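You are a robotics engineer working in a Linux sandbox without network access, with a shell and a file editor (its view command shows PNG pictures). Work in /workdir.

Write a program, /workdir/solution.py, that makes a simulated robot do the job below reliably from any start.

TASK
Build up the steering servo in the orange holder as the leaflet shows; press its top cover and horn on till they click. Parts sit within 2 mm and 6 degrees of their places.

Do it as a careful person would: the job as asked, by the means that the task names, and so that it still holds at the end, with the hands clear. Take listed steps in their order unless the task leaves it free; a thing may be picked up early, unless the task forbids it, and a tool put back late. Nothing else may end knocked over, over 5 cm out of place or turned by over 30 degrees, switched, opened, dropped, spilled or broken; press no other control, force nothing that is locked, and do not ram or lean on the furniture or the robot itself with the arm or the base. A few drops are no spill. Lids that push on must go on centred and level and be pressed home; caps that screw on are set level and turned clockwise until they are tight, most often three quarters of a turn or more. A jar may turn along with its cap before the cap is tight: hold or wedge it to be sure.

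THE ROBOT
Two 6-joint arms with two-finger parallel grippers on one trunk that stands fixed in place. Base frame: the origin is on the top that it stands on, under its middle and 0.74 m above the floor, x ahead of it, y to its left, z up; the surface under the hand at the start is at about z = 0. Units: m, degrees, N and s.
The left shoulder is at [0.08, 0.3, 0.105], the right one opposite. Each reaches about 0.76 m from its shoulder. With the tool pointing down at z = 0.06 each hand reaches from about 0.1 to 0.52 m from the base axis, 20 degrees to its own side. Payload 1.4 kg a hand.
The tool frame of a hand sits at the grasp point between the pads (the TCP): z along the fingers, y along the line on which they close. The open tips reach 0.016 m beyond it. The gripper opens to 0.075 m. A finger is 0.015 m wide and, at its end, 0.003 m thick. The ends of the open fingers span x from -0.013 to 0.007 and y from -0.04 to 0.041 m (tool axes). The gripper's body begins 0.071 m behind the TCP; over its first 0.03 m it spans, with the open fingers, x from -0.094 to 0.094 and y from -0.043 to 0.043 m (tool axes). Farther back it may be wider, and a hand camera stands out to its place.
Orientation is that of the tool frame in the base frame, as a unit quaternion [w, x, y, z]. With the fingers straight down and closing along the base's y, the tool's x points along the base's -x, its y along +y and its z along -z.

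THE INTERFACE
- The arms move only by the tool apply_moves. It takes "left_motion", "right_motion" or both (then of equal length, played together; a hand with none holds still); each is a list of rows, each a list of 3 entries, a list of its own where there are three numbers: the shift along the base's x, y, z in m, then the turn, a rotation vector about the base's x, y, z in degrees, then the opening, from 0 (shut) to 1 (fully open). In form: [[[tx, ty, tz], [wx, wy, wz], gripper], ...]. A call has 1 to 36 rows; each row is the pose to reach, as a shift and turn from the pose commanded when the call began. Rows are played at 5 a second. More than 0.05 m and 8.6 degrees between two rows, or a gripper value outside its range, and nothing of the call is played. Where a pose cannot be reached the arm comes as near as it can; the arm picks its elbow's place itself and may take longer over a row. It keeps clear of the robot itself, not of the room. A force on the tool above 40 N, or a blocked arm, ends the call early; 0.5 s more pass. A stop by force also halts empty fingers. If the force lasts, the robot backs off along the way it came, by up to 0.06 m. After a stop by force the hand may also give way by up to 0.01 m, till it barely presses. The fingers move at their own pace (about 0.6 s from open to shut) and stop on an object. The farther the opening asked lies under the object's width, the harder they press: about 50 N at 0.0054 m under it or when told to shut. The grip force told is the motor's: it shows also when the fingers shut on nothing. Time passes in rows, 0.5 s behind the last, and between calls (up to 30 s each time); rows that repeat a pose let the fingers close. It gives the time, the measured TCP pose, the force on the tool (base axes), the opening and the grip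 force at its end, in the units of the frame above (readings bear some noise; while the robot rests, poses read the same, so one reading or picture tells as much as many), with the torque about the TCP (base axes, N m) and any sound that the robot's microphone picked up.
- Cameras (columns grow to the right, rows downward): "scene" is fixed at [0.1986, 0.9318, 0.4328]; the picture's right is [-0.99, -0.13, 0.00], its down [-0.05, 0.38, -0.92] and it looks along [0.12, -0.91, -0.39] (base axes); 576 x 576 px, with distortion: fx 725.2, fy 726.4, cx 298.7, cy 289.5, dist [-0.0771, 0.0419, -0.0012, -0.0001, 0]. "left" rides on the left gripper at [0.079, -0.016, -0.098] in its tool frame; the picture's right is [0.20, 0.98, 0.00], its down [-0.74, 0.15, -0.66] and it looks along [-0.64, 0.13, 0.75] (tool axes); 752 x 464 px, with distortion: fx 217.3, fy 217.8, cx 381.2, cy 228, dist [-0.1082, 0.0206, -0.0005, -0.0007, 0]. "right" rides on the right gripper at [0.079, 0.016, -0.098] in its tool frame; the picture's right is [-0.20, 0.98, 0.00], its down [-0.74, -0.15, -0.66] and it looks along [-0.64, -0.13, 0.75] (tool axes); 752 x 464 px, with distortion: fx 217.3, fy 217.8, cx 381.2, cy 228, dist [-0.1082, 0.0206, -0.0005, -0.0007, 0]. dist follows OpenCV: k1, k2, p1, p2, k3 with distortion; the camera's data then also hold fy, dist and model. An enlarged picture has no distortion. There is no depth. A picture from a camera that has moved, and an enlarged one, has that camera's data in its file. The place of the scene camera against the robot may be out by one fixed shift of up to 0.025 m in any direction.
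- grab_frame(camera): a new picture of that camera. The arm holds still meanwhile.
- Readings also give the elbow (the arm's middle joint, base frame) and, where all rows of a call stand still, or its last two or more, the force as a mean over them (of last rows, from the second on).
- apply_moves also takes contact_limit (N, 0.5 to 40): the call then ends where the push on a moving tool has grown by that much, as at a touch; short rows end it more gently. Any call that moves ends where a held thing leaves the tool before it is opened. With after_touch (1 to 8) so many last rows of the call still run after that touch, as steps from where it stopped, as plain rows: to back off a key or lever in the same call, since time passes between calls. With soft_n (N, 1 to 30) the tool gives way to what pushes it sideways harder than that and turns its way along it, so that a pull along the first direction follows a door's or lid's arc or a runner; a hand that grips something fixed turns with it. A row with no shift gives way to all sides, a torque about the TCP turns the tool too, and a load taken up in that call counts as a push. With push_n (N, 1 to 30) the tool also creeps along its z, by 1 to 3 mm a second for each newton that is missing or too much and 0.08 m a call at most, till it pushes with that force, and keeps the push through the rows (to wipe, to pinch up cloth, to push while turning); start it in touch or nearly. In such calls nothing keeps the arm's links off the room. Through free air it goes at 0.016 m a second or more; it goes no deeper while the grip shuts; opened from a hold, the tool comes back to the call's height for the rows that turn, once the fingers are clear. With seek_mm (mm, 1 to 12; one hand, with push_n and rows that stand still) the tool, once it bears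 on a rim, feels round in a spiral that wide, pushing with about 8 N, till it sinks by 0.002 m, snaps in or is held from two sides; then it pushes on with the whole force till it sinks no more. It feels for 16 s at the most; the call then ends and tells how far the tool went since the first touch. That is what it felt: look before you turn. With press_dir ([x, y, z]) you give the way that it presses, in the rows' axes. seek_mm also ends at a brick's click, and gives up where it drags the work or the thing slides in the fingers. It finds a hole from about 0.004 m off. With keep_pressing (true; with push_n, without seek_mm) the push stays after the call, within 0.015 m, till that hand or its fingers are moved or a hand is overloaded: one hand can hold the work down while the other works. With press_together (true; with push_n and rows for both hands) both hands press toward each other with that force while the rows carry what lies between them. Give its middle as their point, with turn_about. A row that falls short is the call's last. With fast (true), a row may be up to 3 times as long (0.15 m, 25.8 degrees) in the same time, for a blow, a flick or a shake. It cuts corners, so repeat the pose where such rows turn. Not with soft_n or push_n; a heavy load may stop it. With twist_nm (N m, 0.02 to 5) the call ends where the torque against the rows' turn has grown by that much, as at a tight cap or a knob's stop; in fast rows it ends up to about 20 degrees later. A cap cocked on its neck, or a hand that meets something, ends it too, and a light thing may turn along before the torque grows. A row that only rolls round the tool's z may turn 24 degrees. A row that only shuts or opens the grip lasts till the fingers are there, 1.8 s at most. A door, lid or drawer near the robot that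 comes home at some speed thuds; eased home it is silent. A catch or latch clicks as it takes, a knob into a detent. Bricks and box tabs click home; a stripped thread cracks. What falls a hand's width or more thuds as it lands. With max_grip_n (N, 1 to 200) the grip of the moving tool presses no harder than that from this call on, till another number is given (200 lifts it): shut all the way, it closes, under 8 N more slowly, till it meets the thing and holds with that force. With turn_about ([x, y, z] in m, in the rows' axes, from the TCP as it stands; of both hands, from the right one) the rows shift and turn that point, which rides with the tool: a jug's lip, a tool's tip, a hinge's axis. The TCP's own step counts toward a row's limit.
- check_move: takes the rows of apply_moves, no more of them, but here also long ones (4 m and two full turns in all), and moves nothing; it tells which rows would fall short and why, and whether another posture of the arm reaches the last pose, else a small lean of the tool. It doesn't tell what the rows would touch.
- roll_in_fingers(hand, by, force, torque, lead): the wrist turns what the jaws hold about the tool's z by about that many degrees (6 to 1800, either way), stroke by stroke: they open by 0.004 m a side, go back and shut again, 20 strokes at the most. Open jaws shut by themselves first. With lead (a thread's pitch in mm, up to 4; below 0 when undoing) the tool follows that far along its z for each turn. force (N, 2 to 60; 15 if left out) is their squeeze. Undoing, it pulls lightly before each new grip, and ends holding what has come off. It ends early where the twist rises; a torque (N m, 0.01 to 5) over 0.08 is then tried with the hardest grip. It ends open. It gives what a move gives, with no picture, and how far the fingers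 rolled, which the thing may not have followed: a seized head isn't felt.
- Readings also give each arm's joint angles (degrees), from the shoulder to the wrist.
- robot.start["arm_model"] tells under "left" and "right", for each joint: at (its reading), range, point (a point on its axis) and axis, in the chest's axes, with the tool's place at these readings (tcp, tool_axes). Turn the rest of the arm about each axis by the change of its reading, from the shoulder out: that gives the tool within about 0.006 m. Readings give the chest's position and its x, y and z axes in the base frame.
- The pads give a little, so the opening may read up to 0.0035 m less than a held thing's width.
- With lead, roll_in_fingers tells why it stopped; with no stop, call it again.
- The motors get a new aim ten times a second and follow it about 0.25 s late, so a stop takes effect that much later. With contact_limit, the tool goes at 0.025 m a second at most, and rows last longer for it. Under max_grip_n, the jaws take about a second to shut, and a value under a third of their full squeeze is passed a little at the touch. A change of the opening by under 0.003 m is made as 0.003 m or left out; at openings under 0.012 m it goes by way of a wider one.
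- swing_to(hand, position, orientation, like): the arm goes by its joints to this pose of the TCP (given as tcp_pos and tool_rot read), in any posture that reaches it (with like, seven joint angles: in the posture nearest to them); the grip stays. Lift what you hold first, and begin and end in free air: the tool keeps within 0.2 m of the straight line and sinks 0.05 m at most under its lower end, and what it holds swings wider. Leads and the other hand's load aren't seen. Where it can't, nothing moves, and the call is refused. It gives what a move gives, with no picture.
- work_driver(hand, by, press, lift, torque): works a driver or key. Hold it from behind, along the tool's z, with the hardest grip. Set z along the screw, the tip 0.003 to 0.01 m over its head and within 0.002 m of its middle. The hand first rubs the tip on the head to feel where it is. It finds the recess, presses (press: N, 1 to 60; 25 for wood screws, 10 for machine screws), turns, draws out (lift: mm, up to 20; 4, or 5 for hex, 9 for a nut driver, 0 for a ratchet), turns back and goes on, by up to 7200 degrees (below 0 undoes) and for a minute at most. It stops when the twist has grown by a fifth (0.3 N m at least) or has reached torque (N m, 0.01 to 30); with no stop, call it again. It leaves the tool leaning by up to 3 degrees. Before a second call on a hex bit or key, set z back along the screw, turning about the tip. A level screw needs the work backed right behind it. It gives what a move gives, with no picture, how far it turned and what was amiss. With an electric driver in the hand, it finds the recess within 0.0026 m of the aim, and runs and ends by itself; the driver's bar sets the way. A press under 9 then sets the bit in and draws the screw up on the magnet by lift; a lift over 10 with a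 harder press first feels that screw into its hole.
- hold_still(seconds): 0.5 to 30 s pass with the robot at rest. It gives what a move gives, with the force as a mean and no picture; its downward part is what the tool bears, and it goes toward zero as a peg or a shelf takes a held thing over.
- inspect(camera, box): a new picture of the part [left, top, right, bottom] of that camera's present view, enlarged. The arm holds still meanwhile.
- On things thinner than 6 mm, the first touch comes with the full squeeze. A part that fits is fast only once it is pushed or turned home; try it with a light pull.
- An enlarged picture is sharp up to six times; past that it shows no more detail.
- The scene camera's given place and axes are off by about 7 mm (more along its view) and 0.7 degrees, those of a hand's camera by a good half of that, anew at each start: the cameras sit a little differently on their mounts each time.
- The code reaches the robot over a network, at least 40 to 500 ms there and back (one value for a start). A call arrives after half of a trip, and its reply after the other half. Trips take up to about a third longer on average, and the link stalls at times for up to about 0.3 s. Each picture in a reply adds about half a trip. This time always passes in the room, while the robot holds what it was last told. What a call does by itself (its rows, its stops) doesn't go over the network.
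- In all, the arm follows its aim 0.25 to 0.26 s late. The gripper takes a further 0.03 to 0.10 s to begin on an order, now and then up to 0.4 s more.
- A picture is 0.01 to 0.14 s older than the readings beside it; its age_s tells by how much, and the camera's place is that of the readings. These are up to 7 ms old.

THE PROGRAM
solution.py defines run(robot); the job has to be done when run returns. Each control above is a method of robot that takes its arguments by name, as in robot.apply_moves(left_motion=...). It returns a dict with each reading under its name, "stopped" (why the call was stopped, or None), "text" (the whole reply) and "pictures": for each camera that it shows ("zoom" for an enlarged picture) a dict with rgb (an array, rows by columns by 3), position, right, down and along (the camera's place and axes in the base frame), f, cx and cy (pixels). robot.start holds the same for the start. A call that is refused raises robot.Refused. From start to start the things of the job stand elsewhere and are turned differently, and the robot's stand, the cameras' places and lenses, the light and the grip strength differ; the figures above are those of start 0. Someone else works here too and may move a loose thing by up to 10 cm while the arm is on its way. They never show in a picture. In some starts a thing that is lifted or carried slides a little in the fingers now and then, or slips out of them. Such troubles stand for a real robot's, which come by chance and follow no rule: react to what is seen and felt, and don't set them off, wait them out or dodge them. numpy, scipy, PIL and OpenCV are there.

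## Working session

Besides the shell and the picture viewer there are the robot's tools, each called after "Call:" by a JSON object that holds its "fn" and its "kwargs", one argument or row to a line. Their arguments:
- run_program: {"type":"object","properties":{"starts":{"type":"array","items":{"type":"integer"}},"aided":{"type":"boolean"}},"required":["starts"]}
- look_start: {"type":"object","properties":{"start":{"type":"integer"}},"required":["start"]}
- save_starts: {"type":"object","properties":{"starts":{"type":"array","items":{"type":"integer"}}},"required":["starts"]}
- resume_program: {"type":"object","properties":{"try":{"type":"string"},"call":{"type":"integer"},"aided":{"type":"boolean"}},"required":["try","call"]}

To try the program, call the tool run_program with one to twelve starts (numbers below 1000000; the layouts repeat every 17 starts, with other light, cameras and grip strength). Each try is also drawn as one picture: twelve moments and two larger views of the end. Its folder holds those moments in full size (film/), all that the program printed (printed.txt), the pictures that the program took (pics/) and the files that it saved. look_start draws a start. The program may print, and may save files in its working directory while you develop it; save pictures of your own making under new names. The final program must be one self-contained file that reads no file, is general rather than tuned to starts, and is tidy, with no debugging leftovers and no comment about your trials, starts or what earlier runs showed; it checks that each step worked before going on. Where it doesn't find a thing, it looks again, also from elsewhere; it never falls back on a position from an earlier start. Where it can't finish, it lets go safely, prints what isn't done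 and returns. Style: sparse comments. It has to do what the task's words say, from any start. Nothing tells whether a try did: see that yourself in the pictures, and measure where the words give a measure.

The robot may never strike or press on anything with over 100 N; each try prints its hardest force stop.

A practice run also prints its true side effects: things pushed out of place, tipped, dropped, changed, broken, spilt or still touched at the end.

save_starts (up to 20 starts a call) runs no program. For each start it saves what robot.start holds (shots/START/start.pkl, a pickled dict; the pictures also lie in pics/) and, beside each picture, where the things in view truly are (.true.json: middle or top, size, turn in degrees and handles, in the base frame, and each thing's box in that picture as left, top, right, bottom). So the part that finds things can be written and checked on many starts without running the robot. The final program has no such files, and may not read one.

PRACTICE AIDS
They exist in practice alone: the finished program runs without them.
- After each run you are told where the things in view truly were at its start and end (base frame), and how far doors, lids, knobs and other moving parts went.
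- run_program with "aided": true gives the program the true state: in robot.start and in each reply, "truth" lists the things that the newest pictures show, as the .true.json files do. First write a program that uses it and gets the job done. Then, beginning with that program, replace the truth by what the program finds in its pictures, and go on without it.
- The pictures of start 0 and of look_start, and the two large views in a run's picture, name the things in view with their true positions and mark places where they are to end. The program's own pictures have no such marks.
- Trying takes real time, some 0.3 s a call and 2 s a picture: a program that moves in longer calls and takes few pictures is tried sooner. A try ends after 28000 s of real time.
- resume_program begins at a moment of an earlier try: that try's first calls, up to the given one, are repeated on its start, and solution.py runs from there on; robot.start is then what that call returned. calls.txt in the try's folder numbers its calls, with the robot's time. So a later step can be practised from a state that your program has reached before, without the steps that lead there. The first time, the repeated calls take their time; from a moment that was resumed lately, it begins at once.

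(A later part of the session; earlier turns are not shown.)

Call:
{"fn": "run_program", "kwargs": {
  "starts": [1,2,3,4]
}}

```text
start 1: the program ran to its end; ended at 310 s after 368 calls; force stops 0; side effects: sv first is still touched; picture: runs/017_start1/film.png
truly, at the start (base frame, m): servo case middle [0.358, 0.303, 0.03], turned 70.0 degrees; servo gear middle [0.451, 0.209, 0.024], turned -109.0 degrees; servo gear middle [0.485, 0.307, 0.025], turned -109.0 degrees; servo gear middle [0.534, 0.29, 0.025], turned -109.0 degrees; output gear middle [0.468, 0.258, 0.034], turned -109.0 degrees; ball bearing middle [0.517, 0.241, 0.023], turned -109.0 degrees; dust seal middle [0.5, 0.192, 0.022], turned -109.0 degrees; servo top cover middle [0.178, 0.117, 0.015], turned -44.0 degrees; servo horn middle [0.464, 0.093, 0.006], turned -31.0 degrees; peg block middle [0.492, 0.25, 0.013], turned -109.0 degrees; notebook middle [0.191, -0.438, 0.007], turned -143.0 degrees; leaflet middle [0.496, -0.098, 0.133], turned -132.0 degrees
truly, at the end (base frame, m): servo case middle [0.318, 0.1, 0.036], turned -135.0 degrees; servo gear middle [0.222, 0.003, 0.005], turned -109.0 degrees; servo gear middle [0.485, 0.307, 0.025], turned -109.0 degrees; servo gear middle [0.534, 0.29, 0.025], turned -109.0 degrees; output gear middle [0.468, 0.258, 0.034], turned -109.0 degrees; ball bearing middle [0.517, 0.241, 0.023], turned -109.0 degrees; dust seal middle [0.5, 0.192, 0.022], turned -109.0 degrees; servo top cover middle [0.178, 0.117, 0.015], turned -44.0 degrees; servo horn middle [0.464, 0.093, 0.006], turned -31.0 degrees; notebook middle [0.191, -0.438, 0.007], turned -143.0 degrees; leaflet middle [0.496, -0.098, 0.133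], turned -132.0 degrees; peg block middle [0.492, 0.25, 0.013], turned -109.0 degrees
the white gear does not go down
the white gear does not go down
the white gear does not go down
the white gear does not go down
the white gear does not go down
the white gear does not go down
the white gear does not go down
the white gear does not go down
gave up
the white gear slipped out of the fingers
Not done: white gear, brass gear, black gear, output gear, ball bearing, top cover, dust seal, horn

start 2: the program ran to its end; ended at 409 s after 402 calls; force stops 0; side effects: none; picture: runs/017_start2/film.png
truly, at the start (base frame, m): servo case middle [0.416, -0.355, 0.03], turned -92.0 degrees; servo gear middle [0.13, -0.004, 0.024], turned -125.0 degrees; servo gear middle [0.19, 0.081, 0.025], turned -125.0 degrees; servo gear middle [0.233, 0.051, 0.025], turned -125.0 degrees; output gear middle [0.16, 0.039, 0.034], turned -125.0 degrees; ball bearing middle [0.202, 0.008, 0.023], turned -125.0 degrees; dust seal middle [0.172, -0.034, 0.022], turned -125.0 degrees; servo top cover middle [0.26, -0.313, 0.015], turned 149.0 degrees; servo horn middle [0.331, -0.232, 0.006], turned -75.0 degrees; parts bin middle [0.605, 0.315, 0.063], turned -86.0 degrees; leaflet middle [0.579, -0.127, 0.133], turned -81.0 degrees; peg block middle [0.181, 0.024, 0.013], turned -125.0 degrees; thumb nut middle [0.32, 0.665, 0.006], turned -90.0 degrees; notebook middle [0.595, -0.625, 0.007], turned -98.0 degrees; thumb nut middle [0.27, 0.665, 0.006], turned -90.0 degrees; white body shell middle [0.605, 0.671, 0.043], turned 90.0 degrees
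truly, at the end (base frame, m): servo case middle [0.305, -0.154, 0.036], turned -90.0 degrees; servo gear middle [0.308, -0.01, 0.004], turned 177.0 degrees; servo gear middle [0.19, 0.081, 0.025], turned -125.0 degrees; servo gear middle [0.233, 0.051, 0.025], turned -125.0 degrees; output gear middle [0.16, 0.039, 0.034], turned -125.0 degrees; ball bearing middle [0.202, 0.008, 0.023], turned -125.0 degrees; dust seal middle [0.172, -0.034, 0.022], turned -125.0 degrees; servo top cover middle [0.26, -0.313, 0.015], turned 149.0 degrees; servo horn middle [0.331, -0.232, 0.006], turned -75.0 degrees; thumb nut middle [0.27, 0.665, 0.006], turned -90.0 degrees; thumb nut middle [0.32, 0.665, 0.006], turned -90.0 degrees; peg block middle [0.181, 0.024, 0.013], turned -125.0 degrees; finned controller middle [0.205, 0.695, 0.011], turned -90.0 degrees; motor heat sink middle [0.12, 0.695, 0.025], turned -90.0 degrees; parts bin middle [0.605, 0.315, 0.063], turned -86.0 degrees; leaflet middle [0.579, -0.127, 0.133], turned -81.0 degrees
the white gear does not go down
the white gear does not go down
the white gear does not go down
the white gear does not go down
the white gear does not go down
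the white gear does not go down
the white gear does not go down
the white gear does not go down
gave up
Not done: white gear, brass gear, black gear, output gear, ball bearing, top cover, dust seal, horn

start 3: the program ran to its end; ended at 484 s after 426 calls; force stops 0; side effects: none; picture: runs/017_start3/film.png
truly, at the start (base frame, m): servo case middle [0.303, -0.019, 0.03], turned 35.0 degrees; servo gear middle [0.424, 0.221, 0.024], turned -130.0 degrees; servo gear middle [0.49, 0.301, 0.025], turned -130.0 degrees; servo gear middle [0.531, 0.268, 0.025], turned -130.0 degrees; output gear middle [0.457, 0.261, 0.034], turned -130.0 degrees; ball bearing middle [0.497, 0.228, 0.023], turned -130.0 degrees; dust seal middle [0.464, 0.188, 0.022], turned -130.0 degrees; servo top cover middle [0.18, 0.179, 0.015], turned 107.0 degrees; servo horn middle [0.185, -0.043, 0.006], turned -156.0 degrees; peg block middle [0.477, 0.245, 0.013], turned -130.0 degrees; notebook middle [0.191, -0.438, 0.007], turned -143.0 degrees; leaflet middle [0.521, -0.047, 0.133], turned -140.0 degrees
truly, at the end (base frame, m): servo case middle [0.318, 0.099, 0.036], turned -135.0 degrees; servo gear middle [0.192, 0.03, 0.004], turned -150.0 degrees; servo gear middle [0.49, 0.301, 0.025], turned -130.0 degrees; servo gear middle [0.531, 0.268, 0.025], turned -130.0 degrees; output gear middle [0.457, 0.261, 0.034], turned -130.0 degrees; ball bearing middle [0.497, 0.228, 0.023], turned -130.0 degrees; dust seal middle [0.464, 0.188, 0.022], turned -130.0 degrees; servo top cover middle [0.18, 0.179, 0.015], turned 107.0 degrees; servo horn middle [0.185, -0.043, 0.006], turned -156.0 degrees; notebook middle [0.191, -0.438, 0.007],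 turned -143.0 degrees; peg block middle [0.477, 0.245, 0.013], turned -130.0 degrees; leaflet middle [0.521, -0.047, 0.133], turned -140.0 degrees
the case is not where it was
the white gear does not go down
the white gear does not go down
the white gear does not go down
the white gear does not go down
the white gear does not go down
the white gear does not go down
the white gear does not go down
the white gear does not go down
gave up
Not done: white gear, brass gear, black gear, output gear, ball bearing, top cover, dust seal, horn

start 4: the program ran to its end; ended at 325 s after 372 calls; force stops 0; side effects: none; picture: runs/017_start4/film.png
truly, at the start (base frame, m): servo case middle [0.207, 0.192, 0.03], turned 15.0 degrees; servo gear middle [0.458, 0.299, 0.024], turned -144.0 degrees; servo gear middle [0.542, 0.36, 0.025], turned -144.0 degrees; servo gear middle [0.573, 0.318, 0.025], turned -144.0 degrees; output gear middle [0.5, 0.33, 0.034], turned -144.0 degrees; ball bearing middle [0.531, 0.288, 0.023], turned -144.0 degrees; dust seal middle [0.489, 0.257, 0.022], turned -144.0 degrees; servo top cover middle [0.172, -0.079, 0.015], turned 51.0 degrees; servo horn middle [0.298, 0.036, 0.006], turned 21.0 degrees; peg block middle [0.515, 0.309, 0.013], turned -144.0 degrees; notebook middle [0.226, -0.403, 0.007], turned -143.0 degrees; leaflet middle [0.543, 0.045, 0.133], turned -126.0 degrees
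truly, at the end (base frame, m): servo case middle [0.353, 0.134, 0.036], turned -135.0 degrees; servo gear middle [0.211, 0.032, 0.004], turned -150.0 degrees; servo gear middle [0.542, 0.36, 0.025], turned -144.0 degrees; servo gear middle [0.573, 0.318, 0.025], turned -144.0 degrees; output gear middle [0.5, 0.33, 0.034], turned -144.0 degrees; ball bearing middle [0.531, 0.288, 0.023], turned -144.0 degrees; dust seal middle [0.489, 0.257, 0.022], turned -144.0 degrees; servo top cover middle [0.172, -0.079, 0.015], turned 51.0 degrees; servo horn middle [0.298, 0.036, 0.006], turned 21.0 degrees; notebook middle [0.226, -0.403, 0.007], turned -143.0 degrees; peg block middle [0.515, 0.309, 0.013], turned -144.0 degrees; leaflet middle [0.543, 0.045, 0.133], turned -126.0 degrees
the white gear does not go down
the white gear does not go down
the white gear does not go down
the white gear does not go down
the white gear does not go down
the white gear does not go down
the white gear does not go down
the white gear does not go down
gave up
Not done: white gear, brass gear, black gear, output gear, ball bearing, top cover, dust seal, horn
```

```bash
cd /workdir; ls; ls runs | tail; wc -l src/*.py; cat src/f_job.py
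```

```text
b1.py
b2.py
b3.py
b4.py
b5.py
b6.py
b7.py
b8.py
b9.py
blockT.pkl
build.py
dev.py
explib.py
gearviews.pkl
kin.py
lib.py
m1.py
obs.pkl
pics
runs
shots
solution.py
src
src_v1
start0
t1.py
t2.py
t3.py
t4.py
t5.py
tr.py
util.py
v.py
vis.py
x
011_start0
012_start0
013_start0
014_start0
015_start0
016_start0
017_start1
017_start2
017_start3
017_start4
  109 src/a_geo.py
  200 src/b_vis.py
  219 src/c_arm.py
  168 src/d_parts.py
  196 src/e_bench.py
  275 src/f_job.py
 1167 total
# ---------------------------------------------------------------- the job

PAD = np.array([2.0, 0.0, 13.0])
LEANS = (0, 10, 20, 30, 38)
TRIES = 8


class Job(Bench):

    def seat(self, part):
        if part is self.case:
            return raised(self.holder.pose, FLOOR)
        return self.case.pose @ flat(part.seat[0], 0, part.seat[1])

    def grasp(self, part, pose, yaw, lean):
        """The tool pose that holds a part standing at this pose, with the fingertips off what lies under it."""
        T = hand(carry(pose, (0, 0, part.height)), yaw, lean) @ frame(None, -PAD)
        return raised(T, max(self.support(pose) - carry(T, hand_points(0))[:, 2].min(), 0))

    def best_seating(self, arm, part, held):
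        """The margin and the pose of the best way to turn a held part on its seat."""
        seat, facing = self.seat(part), heading(inv(held) @ frame(DOWN))
        if part.period >= 45:
            turns = np.arange(0, 360, part.period)
        else:
            turns = [a - facing for a in range(0, 360, 15) if abs(wrap(a, 180)) <= part.leeway]
        options = []
        for a in turns:
            pose = seat @ flat(0, 0, 0, a)
            margin = self.comfort(arm, pose @ inv(held), part.width + 7, [part, self.holder] + self.fitted)
            options.append((margin - 0.02 * abs(wrap(a + facing, 180)) - 0.5 * (abs(wrap(a + facing)) > 90), pose))
        return max(options, key=lambda o: o[0])

    def plan(self, part, pose):
        """The rating, arm, yaw and lean of the best grasp; below zero the part cannot go straight to its seat."""
        options = []
        for arm, lean in itertools.product(self.arms, LEANS):
            if part.period == 360:
                yaws = [[heading(pose)], [heading(pose) + 180]]
            else:
                yaws = [bearing(arm, pose) + np.arange(-105, 106, 15)]
            for choice in yaws:
                take, yaw = max((self.comfort(arm, self.grasp(part, pose, a, lean), part.width + 16, [part])
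                                 - 0.005 * abs(wrap(a - bearing(arm, pose))), a) for a in choice)
                put = self.best_seating(arm, part, inv(self.grasp(part, pose, yaw, lean)) @ pose)[0] if take > 0 else -1
                rating = take - 200 if take <= 0 else take - 100 if put <= 1 else 10 + min(take, put) + 0.1 * (take + put)
                options.append((rating - 0.12 * lean - (arm is not self.arms[0]), arm, yaw, lean))
        return max(options, key=lambda o: o[0])

    def glide(self, arm, T, sink=None, **options):
        """Moves the tool toward a pose by what is missing, or by sink in height. Small turns only add play."""
        now = arm.pose
        d, turn = T[:3, 3] - now[:3, 3], rotvec(T[:3, :3] @ now[:3, :3].T)
        d[2] = d[2] if sink is None else -sink
        arm.step(d, turn * (norm(turn) > 0.7), **options)

    def approach(self, part):
        """Brings an open hand over a part."""
        base = self.block if part.peg else part
        self.search([base])
        rating, arm, yaw, lean = self.plan(part, part.pose)
        if rating < -150:
            raise Trouble(f'the {part.name} is out of reach')
        self.prepare(arm)
        arm.grip = part.width + 16
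        goal, before = self.grasp(part, part.pose, yaw, lean), part.pose
        self.travel(arm, raised(goal, CRUISE - goal[2, 3]))
        if not self.locate(arm, base):
            base.pose = None
            raise Trouble(f'the {base.name} is not where it was')
        turn = wrap(heading(part.pose) - heading(before)) if part.period == 360 else 0
        if norm(part.pose[:2, 3] - before[:2, 3]) > 25 or abs(turn) > 10:
            return self.approach(part)
        return arm, yaw + turn, lean

    def take(self, part):
        arm, yaw, lean = self.approach(part)
        arm.line(raised(self.grasp(part, part.pose, yaw, lean), 22), pace=20)
        for attempt in range(7):
            if not self.sight(arm, part, turns=part.turns if part.period < 45 and not attempt else (0,), doubt=NEAR):
                part.pose = part.peg = None
                raise Trouble(f'the {part.name} is not where it was')
            if part.period == 360:
                yaw += wrap(heading(part.pose) - yaw, 180)
            goal = self.grasp(part, part.pose, yaw, lean)
            miss = twist(inv(goal) @ arm.pose)
            if (np.abs(miss[:3] - [0, 0, 0.3]) < np.array([1.5, 0.8, 1.0]) + 0.1 * attempt).all():
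                break
            self.glide(arm, goal, None if attempt else arm.pose[2, 3] - arm.lag - goal[2, 3])
        arm.set_gap(0, max_grip_n=part.force)
        if abs(arm.gap + 1 - part.width) > 1.6:
            arm.set_gap(part.width + 16)
            raise Trouble(f'the fingers missed the {part.name}')
        stood = inv(arm.pose) @ part.pose
        part.held, part.peg, arm.load = shifted(stood, (0, -stood[1, 3], 0)), None, part
        arm.step((0, 0, 14), pace=4)
        self.rise(arm)
        return arm

    def check_load(self, arm):
        """Sees how the part sits in the fingers."""
        part, arm.load = arm.load, None
        shot = arm.zoom(carry(part.held, part.points), 6)
        arm.load = part
        fit = match(shot, inv(arm.mount) @ part.held, part.model, 3, slant=3)
        if fit.quality < 0.6:
            grip = frame(None, PAD)
            tipped = [inv(arm.mount) @ grip @ frame(rot([0, a, 0])) @ inv(grip) @ part.held for a in range(-24, 25, 8)]
            turns = part.turns if part.period <= 45 else (0,)
            fit = max([fit] + [match(shot, T, part.model, 8, turns, 4) for T in tipped], key=lambda f: f.count * f.quality)
        if fit.quality < 0.5:
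            raise Trouble(f'cannot make out the {part.name} in the fingers')
        part.held = arm.mount @ fit.T
        return fit

    def gauge(self, arm, seat):
        """How far the load is from its seat."""
        if not self.sight(arm, self.holder, doubt=FIXED) and not self.locate(arm, self.holder, FIXED):
            raise Trouble('cannot make out the holder')
        return twist(inv(seat) @ arm.pose @ arm.load.held)

    def bring(self, arm, seat):
        """Takes the load to just above its guide."""
        part = arm.load
        mouth, goal = part.mouth - part.seat[1], seat @ inv(part.held)
        self.travel(arm, raised(goal, max(CRUISE - goal[2, 3], mouth + 18)))
        if not self.locate(arm, self.holder, FIXED):
            raise Trouble('cannot make out the holder')
        self.check_load(arm)
        if part.period < 45:
            seat = flat(*seat[:3, 3], heading(arm.pose @ part.held))
        arm.line(raised(seat, mouth + 10) @ inv(part.held), pace=15)
        return seat

    def insert(self, arm, seat):
        """Centres the load over its guide and lowers it till it, or the fingertips, bear lightly."""
        part = arm.load
        mouth, goal = part.mouth - part.seat[1], seat @ inv(part.held)
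        arm.clicked = False
        for attempt in range(8):
            miss = self.gauge(arm, seat)
            if miss[2] < mouth + 6 and norm(miss[:2]) < 0.55 + 0.08 * attempt:
                break
            self.glide(arm, goal, miss[2] - arm.lag - mouth - 3.5, pace=3)
        arm.step((0, 0, arm.lag - 8), pace=2)
        rest = max(TIP - part.held[2, 3], 0) + (3.5 if part.clicks else 2)
        probes = iter(np.r_[np.zeros((2, 3)), ring(1.5, 0, n=6)])
        for _ in range(25):
            miss = self.gauge(arm, seat)
            blocked = arm.lag > 4.5
            if miss[2] < 1.2 or blocked and miss[2] < rest:
                return
            offset = next(probes, None) if blocked else np.zeros(3)
            if offset is None:
                break
            d = (goal[:3, 3] - arm.pose[:3, 3]) * (1 if blocked or norm(miss[:2]) > 1 else 0.5) + offset
            self.glide(arm, frame(goal[:3, :3], arm.pose[:3, 3] + d), min(7, miss[2] + 3) - arm.lag + 1.5 * (arm.lag > 2.5), pace=2)
        raise Trouble(f'the {part.name} does not go down')

    def press(self, arm):
        """Pushes the load down in small steps till it clicks."""
        while not arm.clicked:
            if arm.force[2] > 30 or arm.lag > 55:
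                raise Trouble(f'the {arm.load.name} does not click')
            arm.step((0, 0, -3), pace=1.5)

    def release(self, arm):
        if arm.lag > 2:
            arm.step((0, 0, arm.lag - 1.5), pace=5)
        part, arm.load = arm.load, None
        arm.set_gap(part.width + 7)
        arm.step((0, 0, 25), pace=8)

    def check_seat(self, arm, part, seat):
        """Sees that a part that was let go sits on its seat."""
        if not self.sight(arm, self.holder, doubt=FIXED):
            self.locate(arm, self.holder, FIXED)
        if part is self.case:
            part.model = case_model(RIM - FLOOR + 1)
        fit = self.measure(arm, part, seat, 6, part.turns if part.period < 45 else (0,))
        if not fit:
            part.pose = None
            raise Trouble(f'the {part.name} is not on its seat')
        seen = arm.camera @ fit.T
        ray = seen[:3, 3] - arm.camera[:3, 3]
        miss, ray = seen[:3, 3] - seat[:3, 3], ray / norm(ray)
        miss -= ray * (miss[:2] @ ray[:2]) / (ray[:2] @ ray[:2] + 0.05)
        if norm(miss[:2]) > 2 or miss[2] > 2.5:
            part.pose = level(seen, seen[2, 3])
            raise Trouble(f'the {part.name} is not down on its seat')
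        part.pose = level(seen, FLOOR) if part is self.case else seat
        return miss

    def free_spots(self, arm):
        """Upright poses on the bare mat at which the load can be set down, those between the arms first."""
        part = arm.load
        things = [t for t in [self.holder, self.block, self.leaflet, self.mast] + self.parts if t.pose is not None and t is not part]
        spots = [p for p in grid(range(160, 461, 30), range(-300, 301, 30), [0]) if min(t.distance(p[None]) for t in things) > 60]
        for p in sorted(spots, key=lambda p: norm(p - [240, 0, 0])):
            options = [(self.comfort(arm, flat(*p, a) @ inv(part.held), part.width + 7, [part]), a) for a in range(0, 360, 30)]
            for margin, a in sorted(options, reverse=True)[:12 if part.period == 360 else 1]:
                if margin > 4:
                    yield flat(*p, a)

    def set_down(self, arm, spots):
        """Puts the load down at the first of these spots that is seen to be bare."""
        part = arm.load
        for pose in itertools.islice(spots, 5):
            goal = pose @ inv(part.held)
            self.travel(arm, raised(goal, CRUISE - goal[2, 3]))
            view = View(arm)
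            uv = view.shot.project(inv(view.camera) @ pose, np.r_[ring(20, 0), ring(45, 0)])
            if (sample(view.colours['other'], uv) > 0.9).mean() < 0.1:
                arm.line(raised(goal, 12), pace=15)
                while arm.lag < 4.5 and arm.pose[2, 3] > goal[2, 3] - 25:
                    arm.step((0, 0, -3), pace=2)
                part.pose = pose
                self.release(arm)
                return
        raise Trouble(f'there is no room for the {part.name}')

    def mount(self, part):
        arm = next((arm for arm in self.arms if arm.load is part), None) or self.take(part)
        self.check_load(arm)
        margin, seat = self.best_seating(arm, part, part.held)
        if margin < -1:
            self.set_down(arm, (pose for pose in self.free_spots(arm) if self.plan(part, pose)[0] > 8))
            return False
        seat = self.bring(arm, seat)
        self.insert(arm, seat)
        if part.clicks:
            self.press(arm)
        part.pose = seat
        self.release(arm)
        self.check_seat(arm, part, seat)
        return True

    def back_off(self):
        for arm in self.arms:
            if arm.load and arm.gap < arm.load.width - 4:
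                arm.grip, arm.load.pose, arm.load = arm.load.width + 7, None, None
            self.rise(arm)

    def insist(self, step, *arguments):
        for _ in range(TRIES):
            try:
                if step(*arguments) is not False:
                    return
            except Trouble as trouble:
                print(trouble)
                self.back_off()
        raise Trouble('gave up')

    def build(self):
        self.insist(self.survey)
        for part in self.parts:
            self.insist(self.mount, part)
            self.fitted.append(part)

    def leave(self):
        for arm in self.arms:
            if arm.load:
                self.set_down(arm, self.free_spots(arm))
            self.park(arm)


def run(robot):
    job = Job(robot)
    for step in (job.build, job.leave):
        try:
            step()
        except Trouble as trouble:
            print(trouble)
    missing = [part.name for part in job.parts if part not in job.fitted]
    print('Not done: ' + ', '.join(missing) if missing else 'The servo is built.')
```

```bash
cd /workdir; cat src/c_arm.py; cat x/trace.py
```

```text
# ---------------------------------------------------------------- the arms

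DOWN = np.diag([-1.0, 1.0, -1.0])
TIP = 16.0
FULL_GAP = 75.0
WRIST_TO_TCP = np.array([44.0, 0.0, 166.3])
SHOULDER, UPPER_ARM, FOREARM, WRIST = np.array([20.0, 105.0]), 264.0, np.array([245.0, 60.0]), 74.0
JOINT_LOW = np.array([-145, -88, 2, -88, -88, -118])
JOINT_HIGH = np.array([145, 118, 175, 88, 88, 118])
FINGER_CUE = (-0.5, 3, -2)


def hand(p, yaw, lean=0):
    """A tool pose; the camera looks toward yaw, and lean swings the fingertips that way."""
    return frame(rot([0, 0, yaw]) @ rot([0, -lean, 0]) @ DOWN, p)


def finger_solids(gap):
    """Generous bounds of both fingers in the tool frame."""
    low = [(7.5, 0, 16.6), (7.5, 3.4, 16.6), (-3.5, 0, 16.6), (-3.5, 3.4, 16.6)]
    mid = [(7.5, 0, 0), (7.5, 6.5, 0), (-23, 0, 0), (-23, 6.5, 0)]
    high = [(7.5, 0, -40), (7.5, 32, -40), (-75, 0, -40), (-75, 20, -40)]
    return [(np.array(a + b) + [0, gap / 2, 0]) * [1, s, 1] for s in (-1, 1) for a, b in ((low, mid), (mid, high))]


def fingertips(gap):
    tip = np.array([(7, 0.06, 15.7), (7, 2.0, 16.35), (7, 3, 15.5), (-3.3, 0.06, 15.7), (7, 0, 0), (7, 5.77, 0), (-19, 0, 0)])
    rest = Piece([(7, y, z) for y in (-60, 60) for z in (1, -30)])
    return [rest] + [Piece((tip + [0, gap / 2, 0]) * [1, s, 1], FINGER_CUE, f'tip{s}') for s in (-1, 1)]


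class Arm:
    """One arm. Its true pose is the read one corrected by joint offsets that are learnt from pictures."""

    SPREAD = np.array([1.5, 2, 2.5, 3, 3, 2, 12, 12, 8, 1.2, 1.2, 1.0, 0.4, 0.4, 0.3])

    def __init__(self, robot, side):
        self.robot, self.side = robot, side
        start = robot.start
        self.base = np.array(start['arm_model'][side]['point'][0][:2]) * 1e3 + np.array(start['chest position'][:2]) * 1e3
        self.error, self.cov = np.zeros(15), np.diag(self.SPREAD ** 2)
        self.take(start)
        self.aim, self.seen_at, self.grip = self.read, self.read, self.gap
        self.wide = Shot(start['pictures'][side])
        self.mount = inv(self.read) @ self.wide.told
        self.calibrated, self.clicked, self.load = False, False, None

    def call(self, control, **arguments):
        try:
            reply = getattr(self.robot, control)(**arguments)
        except self.robot.Refused as refusal:
            raise Trouble(f'{control} was refused: {refusal}') from None
        self.clicked |= any(word in str(reply.get('heard')) for word in ('snap', 'click'))
        return reply

    def take(self, reply):
        w, x, y, z = reply[self.side + '_tool_rot']
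        self.read = frame(Rotation.from_quat([x, y, z, w]).as_matrix(), np.array(reply[self.side + '_tcp_pos']) * 1e3)
        self.gap = reply[self.side + '_opening'] * 1e3
        self.force = np.array(reply.get(self.side + '_mean force', reply[self.side + '_contact_force']))

    def joints(self, T):
        """Base azimuth, shoulder, elbow, wrist pitch, wrist swing and roll for a pose."""
        W = T[:3, 3] - T[:3, :3] @ WRIST_TO_TCP - [*self.base, 0]
        azimuth = np.degrees(np.arctan2(W[1], W[0]))
        M = rot([0, 0, -azimuth]) @ T[:3, :3] @ DOWN
        pitch, swing, roll = np.arctan2(M[0, 2], M[2, 2]), -np.arcsin(np.clip(M[1, 2], -1, 1)), np.arctan2(M[1, 0], M[1, 1])
        d = np.array([norm(W[:2]), W[2]]) + WRIST * np.array([np.sin(pitch), np.cos(pitch)]) - SHOULDER
        a, b = UPPER_ARM, norm(FOREARM)
        bend = np.arccos(np.clip((d @ d - a * a - b * b) / (2 * a * b), -1, 1))
        shoulder = np.arctan2(d[0], d[1]) - np.arctan2(b * np.sin(bend), a + b * np.cos(bend))
        elbow = bend + np.arctan2(FOREARM[1], FOREARM[0])
        return np.r_[azimuth, np.degrees([shoulder, elbow, np.pi + pitch - shoulder - elbow, swing, roll])]

    def links(self, q):
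        """The frames of the elbow, the wrist and the tool at these joint angles."""
        shoulder = flat(*self.base, 0, q[0]) @ frame(rot([0, q[1], 0]), (SHOULDER[0], 0, SHOULDER[1]))
        elbow = shoulder @ frame(rot([0, q[2] - 90, 0]), (0, 0, UPPER_ARM))
        wrist = elbow @ frame(rot([0, q[3] - 90, 0]), (FOREARM[0], 0, FOREARM[1]))
        R = rot([q[4], 0, 0]) @ rot([0, 0, q[5]]) @ DOWN
        return elbow, wrist, wrist @ frame(R, R @ WRIST_TO_TCP - [0, 0, WRIST])

    def true(self, q, error=None):
        e = self.error if error is None else error
        T = self.links(q + e[:6])[2]
        return frame(rot(e[12:]) @ T[:3, :3], T[:3, 3] + e[6:9] + e[9:12])

    def solve(self, T):
        """The joint readings at which the tool truly has this pose."""
        e = self.error
        return self.joints(frame(rot(-e[12:]) @ T[:3, :3], T[:3, 3] - e[6:9] - e[9:12])) - e[:6]

    def slack(self, T):
        """How far the joints are from their ends at this pose; below zero it is out of reach."""
        q = self.solve(T)
        return min((q - JOINT_LOW).min(), (JOINT_HIGH - q).min(), (q[2] + self.error[2] - 22) / 2)

    @property
    def pose(self):
        return self.true(self.joints(self.read))

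    @property
    def camera(self):
        return self.pose @ self.mount

    @property
    def lag(self):
        """How far the hand stays above its aim; it presses with about 0.7 N for each mm."""
        return self.read[2, 3] - self.aim[2, 3]

    def correct(self, fit, size, place, doubt):
        """Learns the arm's error from a thing seen near place, and returns the thing's best pose."""
        moved = twist(inv(self.seen_at) @ self.read)
        keep = np.r_[np.ones(9), np.full(6, np.exp(-norm(moved[:3]) / 120 - norm(moved[3:]) / 50))]
        self.seen_at, self.error = self.read, self.error * keep
        play = np.r_[np.zeros(9), 0.6, 0.6, 0.4, 0.08, 0.08, 0.1]
        self.cov = self.cov * np.outer(keep, keep) + np.diag(self.SPREAD ** 2 * (1 - keep ** 2) + play ** 2)
        q, V = self.joints(self.read), np.diag(np.array(doubt, float) ** 2)
        ray = np.r_[fit.T[:3, 3] @ fit.T[:3, :3], 0, 0, 0]
        noise = 4 * fit.cov + np.outer(ray, ray) * (0.1 / size) ** 2 + np.diag([0.03] * 3 + [12 / size] * 3) ** 2

        def miss(e):
            return twist(inv(place) @ self.true(q, e) @ self.mount @ fit.T)

        e = self.error
        for _ in range(3):
            y = miss(e)
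            H = np.array([miss(e + d) - y for d in np.eye(15) * 0.01]).T / 0.01
            S = inv(H @ self.cov @ H.T + V + noise)
            pull = S @ (y + H @ (self.error - e))
            e = self.error - self.cov @ H.T @ pull
        self.error, self.cov = e, self.cov - self.cov @ H.T @ S @ H @ self.cov
        return nudge(place, V @ pull)

    def play(self, poses, rest=1, **options):
        """Sends poses, as the motors would read them, as rows."""
        for k in range(0, len(poses), 30):
            part = poses[k:k + 30]
            rows = [[list((T[:3, 3] - self.aim[:3, 3]) / 1e3), list(rotvec(T[:3, :3] @ self.aim[:3, :3].T)),
                     float(np.clip(self.grip / FULL_GAP, 0, 1))] for T in part]
            rows += rows[-1:] * (rest if k + 30 >= len(poses) else 0)
            reply = self.call('apply_moves', **{self.side + '_motion': rows}, **options)
            self.take(reply)
            self.aim = self.read if reply['stopped'] else part[-1]
            if self.load and self.grip < self.load.width and self.gap < self.load.width - 4:
                raise Trouble(f'the {self.load.name} slipped out of the fingers')
            if reply['stopped']:
                raise Trouble(reply['stopped'])

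    def follow(self, way, pace=30.0, **options):
        """Goes through these joint readings in even rows."""
        poses, last = [], self.joints(self.aim)
        for q in way:
            ends = [self.links(last + (q - last) * t)[2] for t in np.linspace(0, 1, 5)]
            steps = np.array([twist(inv(a) @ b) for a, b in zip(ends, ends[1:])])
            n = int(4 * max(norm(steps[:, :3], axis=1).max() / pace, norm(steps[:, 3:], axis=1).max() / 7)) + 1
            poses += [self.links(last + (q - last) * (i + 1) / n)[2] for i in range(n)]
            last = q
        self.play(poses, **options)

    def line(self, T, pace=10.0, **options):
        """Aims straight at a true pose."""
        A = self.true(self.joints(self.aim))
        d, w = T[:3, 3] - A[:3, 3], rotvec(T[:3, :3] @ A[:3, :3].T)
        n = int(max(norm(d) / pace, norm(w) / 6)) + 1
        way = [frame(rot(w * t) @ A[:3, :3], A[:3, 3] + d * t) for t in np.arange(1, n + 1) / n]
        self.play([self.links(self.solve(P))[2] for P in way], **options)

    def step(self, d, turn=(0, 0, 0), **options):
        """Shifts and turns the aim, so that friction and play are taken up."""
        A = self.true(self.joints(self.aim))
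        self.line(frame(rot(turn) @ A[:3, :3], A[:3, 3] + d), **options)

    def set_gap(self, gap, **options):
        self.grip = gap
        self.play([self.aim], rest=3, **options)

    def settle(self):
        """In free air the hand comes to rest near its aim."""
        off = twist(inv(self.aim) @ self.read)
        if norm(off[:3]) > 10 or norm(off[3:]) > 3:
            self.aim = self.read
            raise Trouble(f'the {self.side} arm did not get through')

    def dress(self, pic):
        shot = Shot(pic)
        solids = finger_solids(self.gap) + [box(50, 70, -110, -40, x=-42)]
        if self.load:
            solids += [carry(self.load.held, P) for P in self.load.solids]
        shot.hidden = [shot.hull(inv(self.mount), P)[1] for P in solids]
        return shot

    def snap(self):
        return self.dress(self.call('grab_frame', camera=self.side)['pictures'][self.side])

    def zoom(self, points, margin):
        """An enlarged picture of these points in the tool frame."""
        wide, C = self.wide, carry(inv(self.mount), points)
        uv = wide.project(np.eye(4), C)
        pad = margin * wide.f[0] / max(C[:, 2].mean(), 50)
        size = np.array([wide.w, wide.h])
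        low, high = np.clip(uv.min(0) - pad, 0, size), np.clip(uv.max(0) + pad, 0, size)
        half = size / 2 * np.clip(((high - low) / size).max(), 1 / 6, 0.7)
        mid = np.clip((low + high) / 2, half, size - half)
        corners = [int(v) for v in np.r_[mid - half, mid + half]]
        return self.dress(self.call('inspect', camera=self.side, box=corners)['pictures']['zoom'])

    def calibrate(self):
        """Finds where the camera truly sits, from the fingertips."""
        model = fingertips(self.gap)
        shot = self.zoom(np.r_[model[1].P[:4], model[2].P[:4]], 12)
        shot.hidden, told = [], inv(self.mount)
        poses = slide(shot, [shifted(told, (0, 0, z)) for z in range(-16, 17, 2)], model, shot.f[0] * 0.09, 30)
        fits = [Fit(shot, T, model, (9, 9, 9, 0.6, 0.3, 0.6), (8, 5, 3, 2, 2), told) for T in poses[:4]]
        fit = max(fits, key=lambda f: f.quality)
        if len(fit.share) == 2 and min(fit.share.values()) > 0.8:
            self.mount, self.calibrated = inv(fit.T), True


import pickle,time,copy,os,sys
from PIL import Image
np.set_printoptions(precision=2,suppress=True,linewidth=170)
_print=print
LOGF=open('log.txt','w')
def log(*a): _print(*a,file=LOGF,flush=True)
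def print(*a): log('##',*a);_print(str(' '.join(map(str,a)))[:110])
def xyz(T): return f'({T[0,3]:.1f},{T[1,3]:.1f},{T[2,3]:.1f} yaw {heading(T):.1f} tilt {tilt(T):.1f})'
NPIC=[0];LAST=[None]
_match=match
def match(shot,T,model,*a,**k):
    f=_match(shot,T,model,*a,**k)
    if LAST[0] is None or LAST[0].shot is not shot: NPIC[0]+=1
    elif LAST[0].count*LAST[0].quality>f.count*f.quality: return f
    LAST[0]=f
    ok,jpg=cv2.imencode('.jpg',shot.rgb,[cv2.IMWRITE_JPEG_QUALITY,97]);d=dict(shot.__dict__);d.pop('ch');d['rgb']=None
    pickle.dump(dict(shot=d,png=jpg,T=T,a=a,k=k,fit=f.T,model=[p.__dict__ for p in model]),open('f%03d.pkl'%NPIC[0],'wb'))
    return f
def shares(f): return f'f{NPIC[0]:03d} q={f.quality:.2f} n={f.count} ['+' '.join(f'{k}:{v:.2f}' for k,v in sorted(f.share.items()))+']'
def hook(cls,name,after,before=None):
    old=getattr(cls,name,None)
    if old is None: return
    def new(self,*a,**k):
        if before: before(self,*a,**k)
        try: r=old(self,*a,**k)
        except Trouble as e:
            log('  !',name,e,shares(LAST[0]) if LAST[0] else '');raise
        after(self,r,*a,**k);return r
    setattr(cls,name,new)
def nothing(*a,**k): pass
hook(Bench,'measure',lambda s,r,arm,t,*a,**k:log(f'  {arm.side[0]} {t.name} {"ok" if r else "NO"}',xyz(arm.camera@LAST[0].T),shares(LAST[0])))
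hook(Job,'plan',lambda s,r,part,pose,*a,**k:log('== plan',part.name,xyz(pose),round(r[0],1),r[1].side,np.array(r[2:]),'call',s.arms[0].robot.n))
hook(Job,'gauge',lambda s,r,arm,*a:log('    at',r,'lag %.1f'%arm.lag,arm.force,'gap %.1f'%arm.gap))
hook(Job,'check_load',lambda s,r,arm,*a,**k:log('    load',arm.load.held[:3,3],'change',twist(inv(arm.was)@arm.load.held),shares(r),'gap %.1f'%arm.gap),lambda s,arm,*a,**k:setattr(arm,'was',arm.load.held))
hook(Job,'check_seat',lambda s,r,arm,part,*a:log('    set',part.name,r))
hook(Job,'take',lambda s,r,part,*a:log('    took',part.held[:3,3],'gap %.1f'%r.gap,'call',r.robot.n))
hook(Job,'press',lambda s,r,arm:log('    pressed',arm.force,'lag %.1f'%arm.lag))
hook(Job,'set_down',lambda s,r,arm,*a:log('    set down'))
hook(Bench,'survey',lambda s,r:log('== survey',*[f'{t.name} {xyz(t.pose)}' for t in things(s) if t.pose is not None and not getattr(t,'peg',None)]))
hook(Arm,'calibrate',lambda s,r:log('  calibrate',s.side,s.calibrated))
def called(s,r,control,**k):
    extra=[l for l in r['text'].split('\n') if not l.startswith(('time','left_','right_','chest','left joints','right joints','stops so far')) and 'f, cx and cy' not in l]
    if control=='apply_moves' and extra or r.get('heard'): log('    >> call',s.robot.n,extra,r.get(s.side+'_tcp_pos'),r.get(s.side+'_opening'))
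hook(Arm,'call',called)
class Counting:
    """Counts calls and keeps the job's state after each, for resumed tries."""
    def __init__(s,r): s.r=r;s.n=0;s.start=r.start;s.Refused=r.Refused;s.job=None;s.f=open('states.pkl','wb')
    def __getattr__(s,k):
        def call(**kw):
            if s.job is not None: pickle.dump((s.n,state(s.job)),s.f);s.f.flush()
            s.n+=1;return getattr(s.r,k)(**kw)
        return call
def things(j): return [j.holder,j.block,j.leaflet]+j.parts
def state(j):
    return dict(arms=[{k:v for k,v in a.__dict__.items() if k not in('robot','wide','load','reply')} for a in j.arms],
      loads=[a.load.name if a.load else None for a in j.arms],fitted=[p.name for p in j.fitted],
      things={t.name:{k:v for k,v in t.__dict__.items() if k in('pose','held','peg','pressed')} for t in things(j)})
def restore(j,path,n):
    f=open(path,'rb')
    while True:
        k,st=pickle.load(f)
        if k==n: break
    by={t.name:t for t in things(j)}
    for a,d,l in zip(j.arms,st['arms'],st['loads']): a.__dict__.update(d);a.load=by.get(l)
    for k,d in st['things'].items(): by[k].__dict__.update(d)
    j.fitted=[by[k] for k in st['fitted']]
    if j.fitted: j.case.model=case_model(RIM-FLOOR+1)
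_init=Bench.__init__
def init(self,robot):
    robot=Counting(robot);_init(self,robot);robot.job=self
Bench.__init__=init
```

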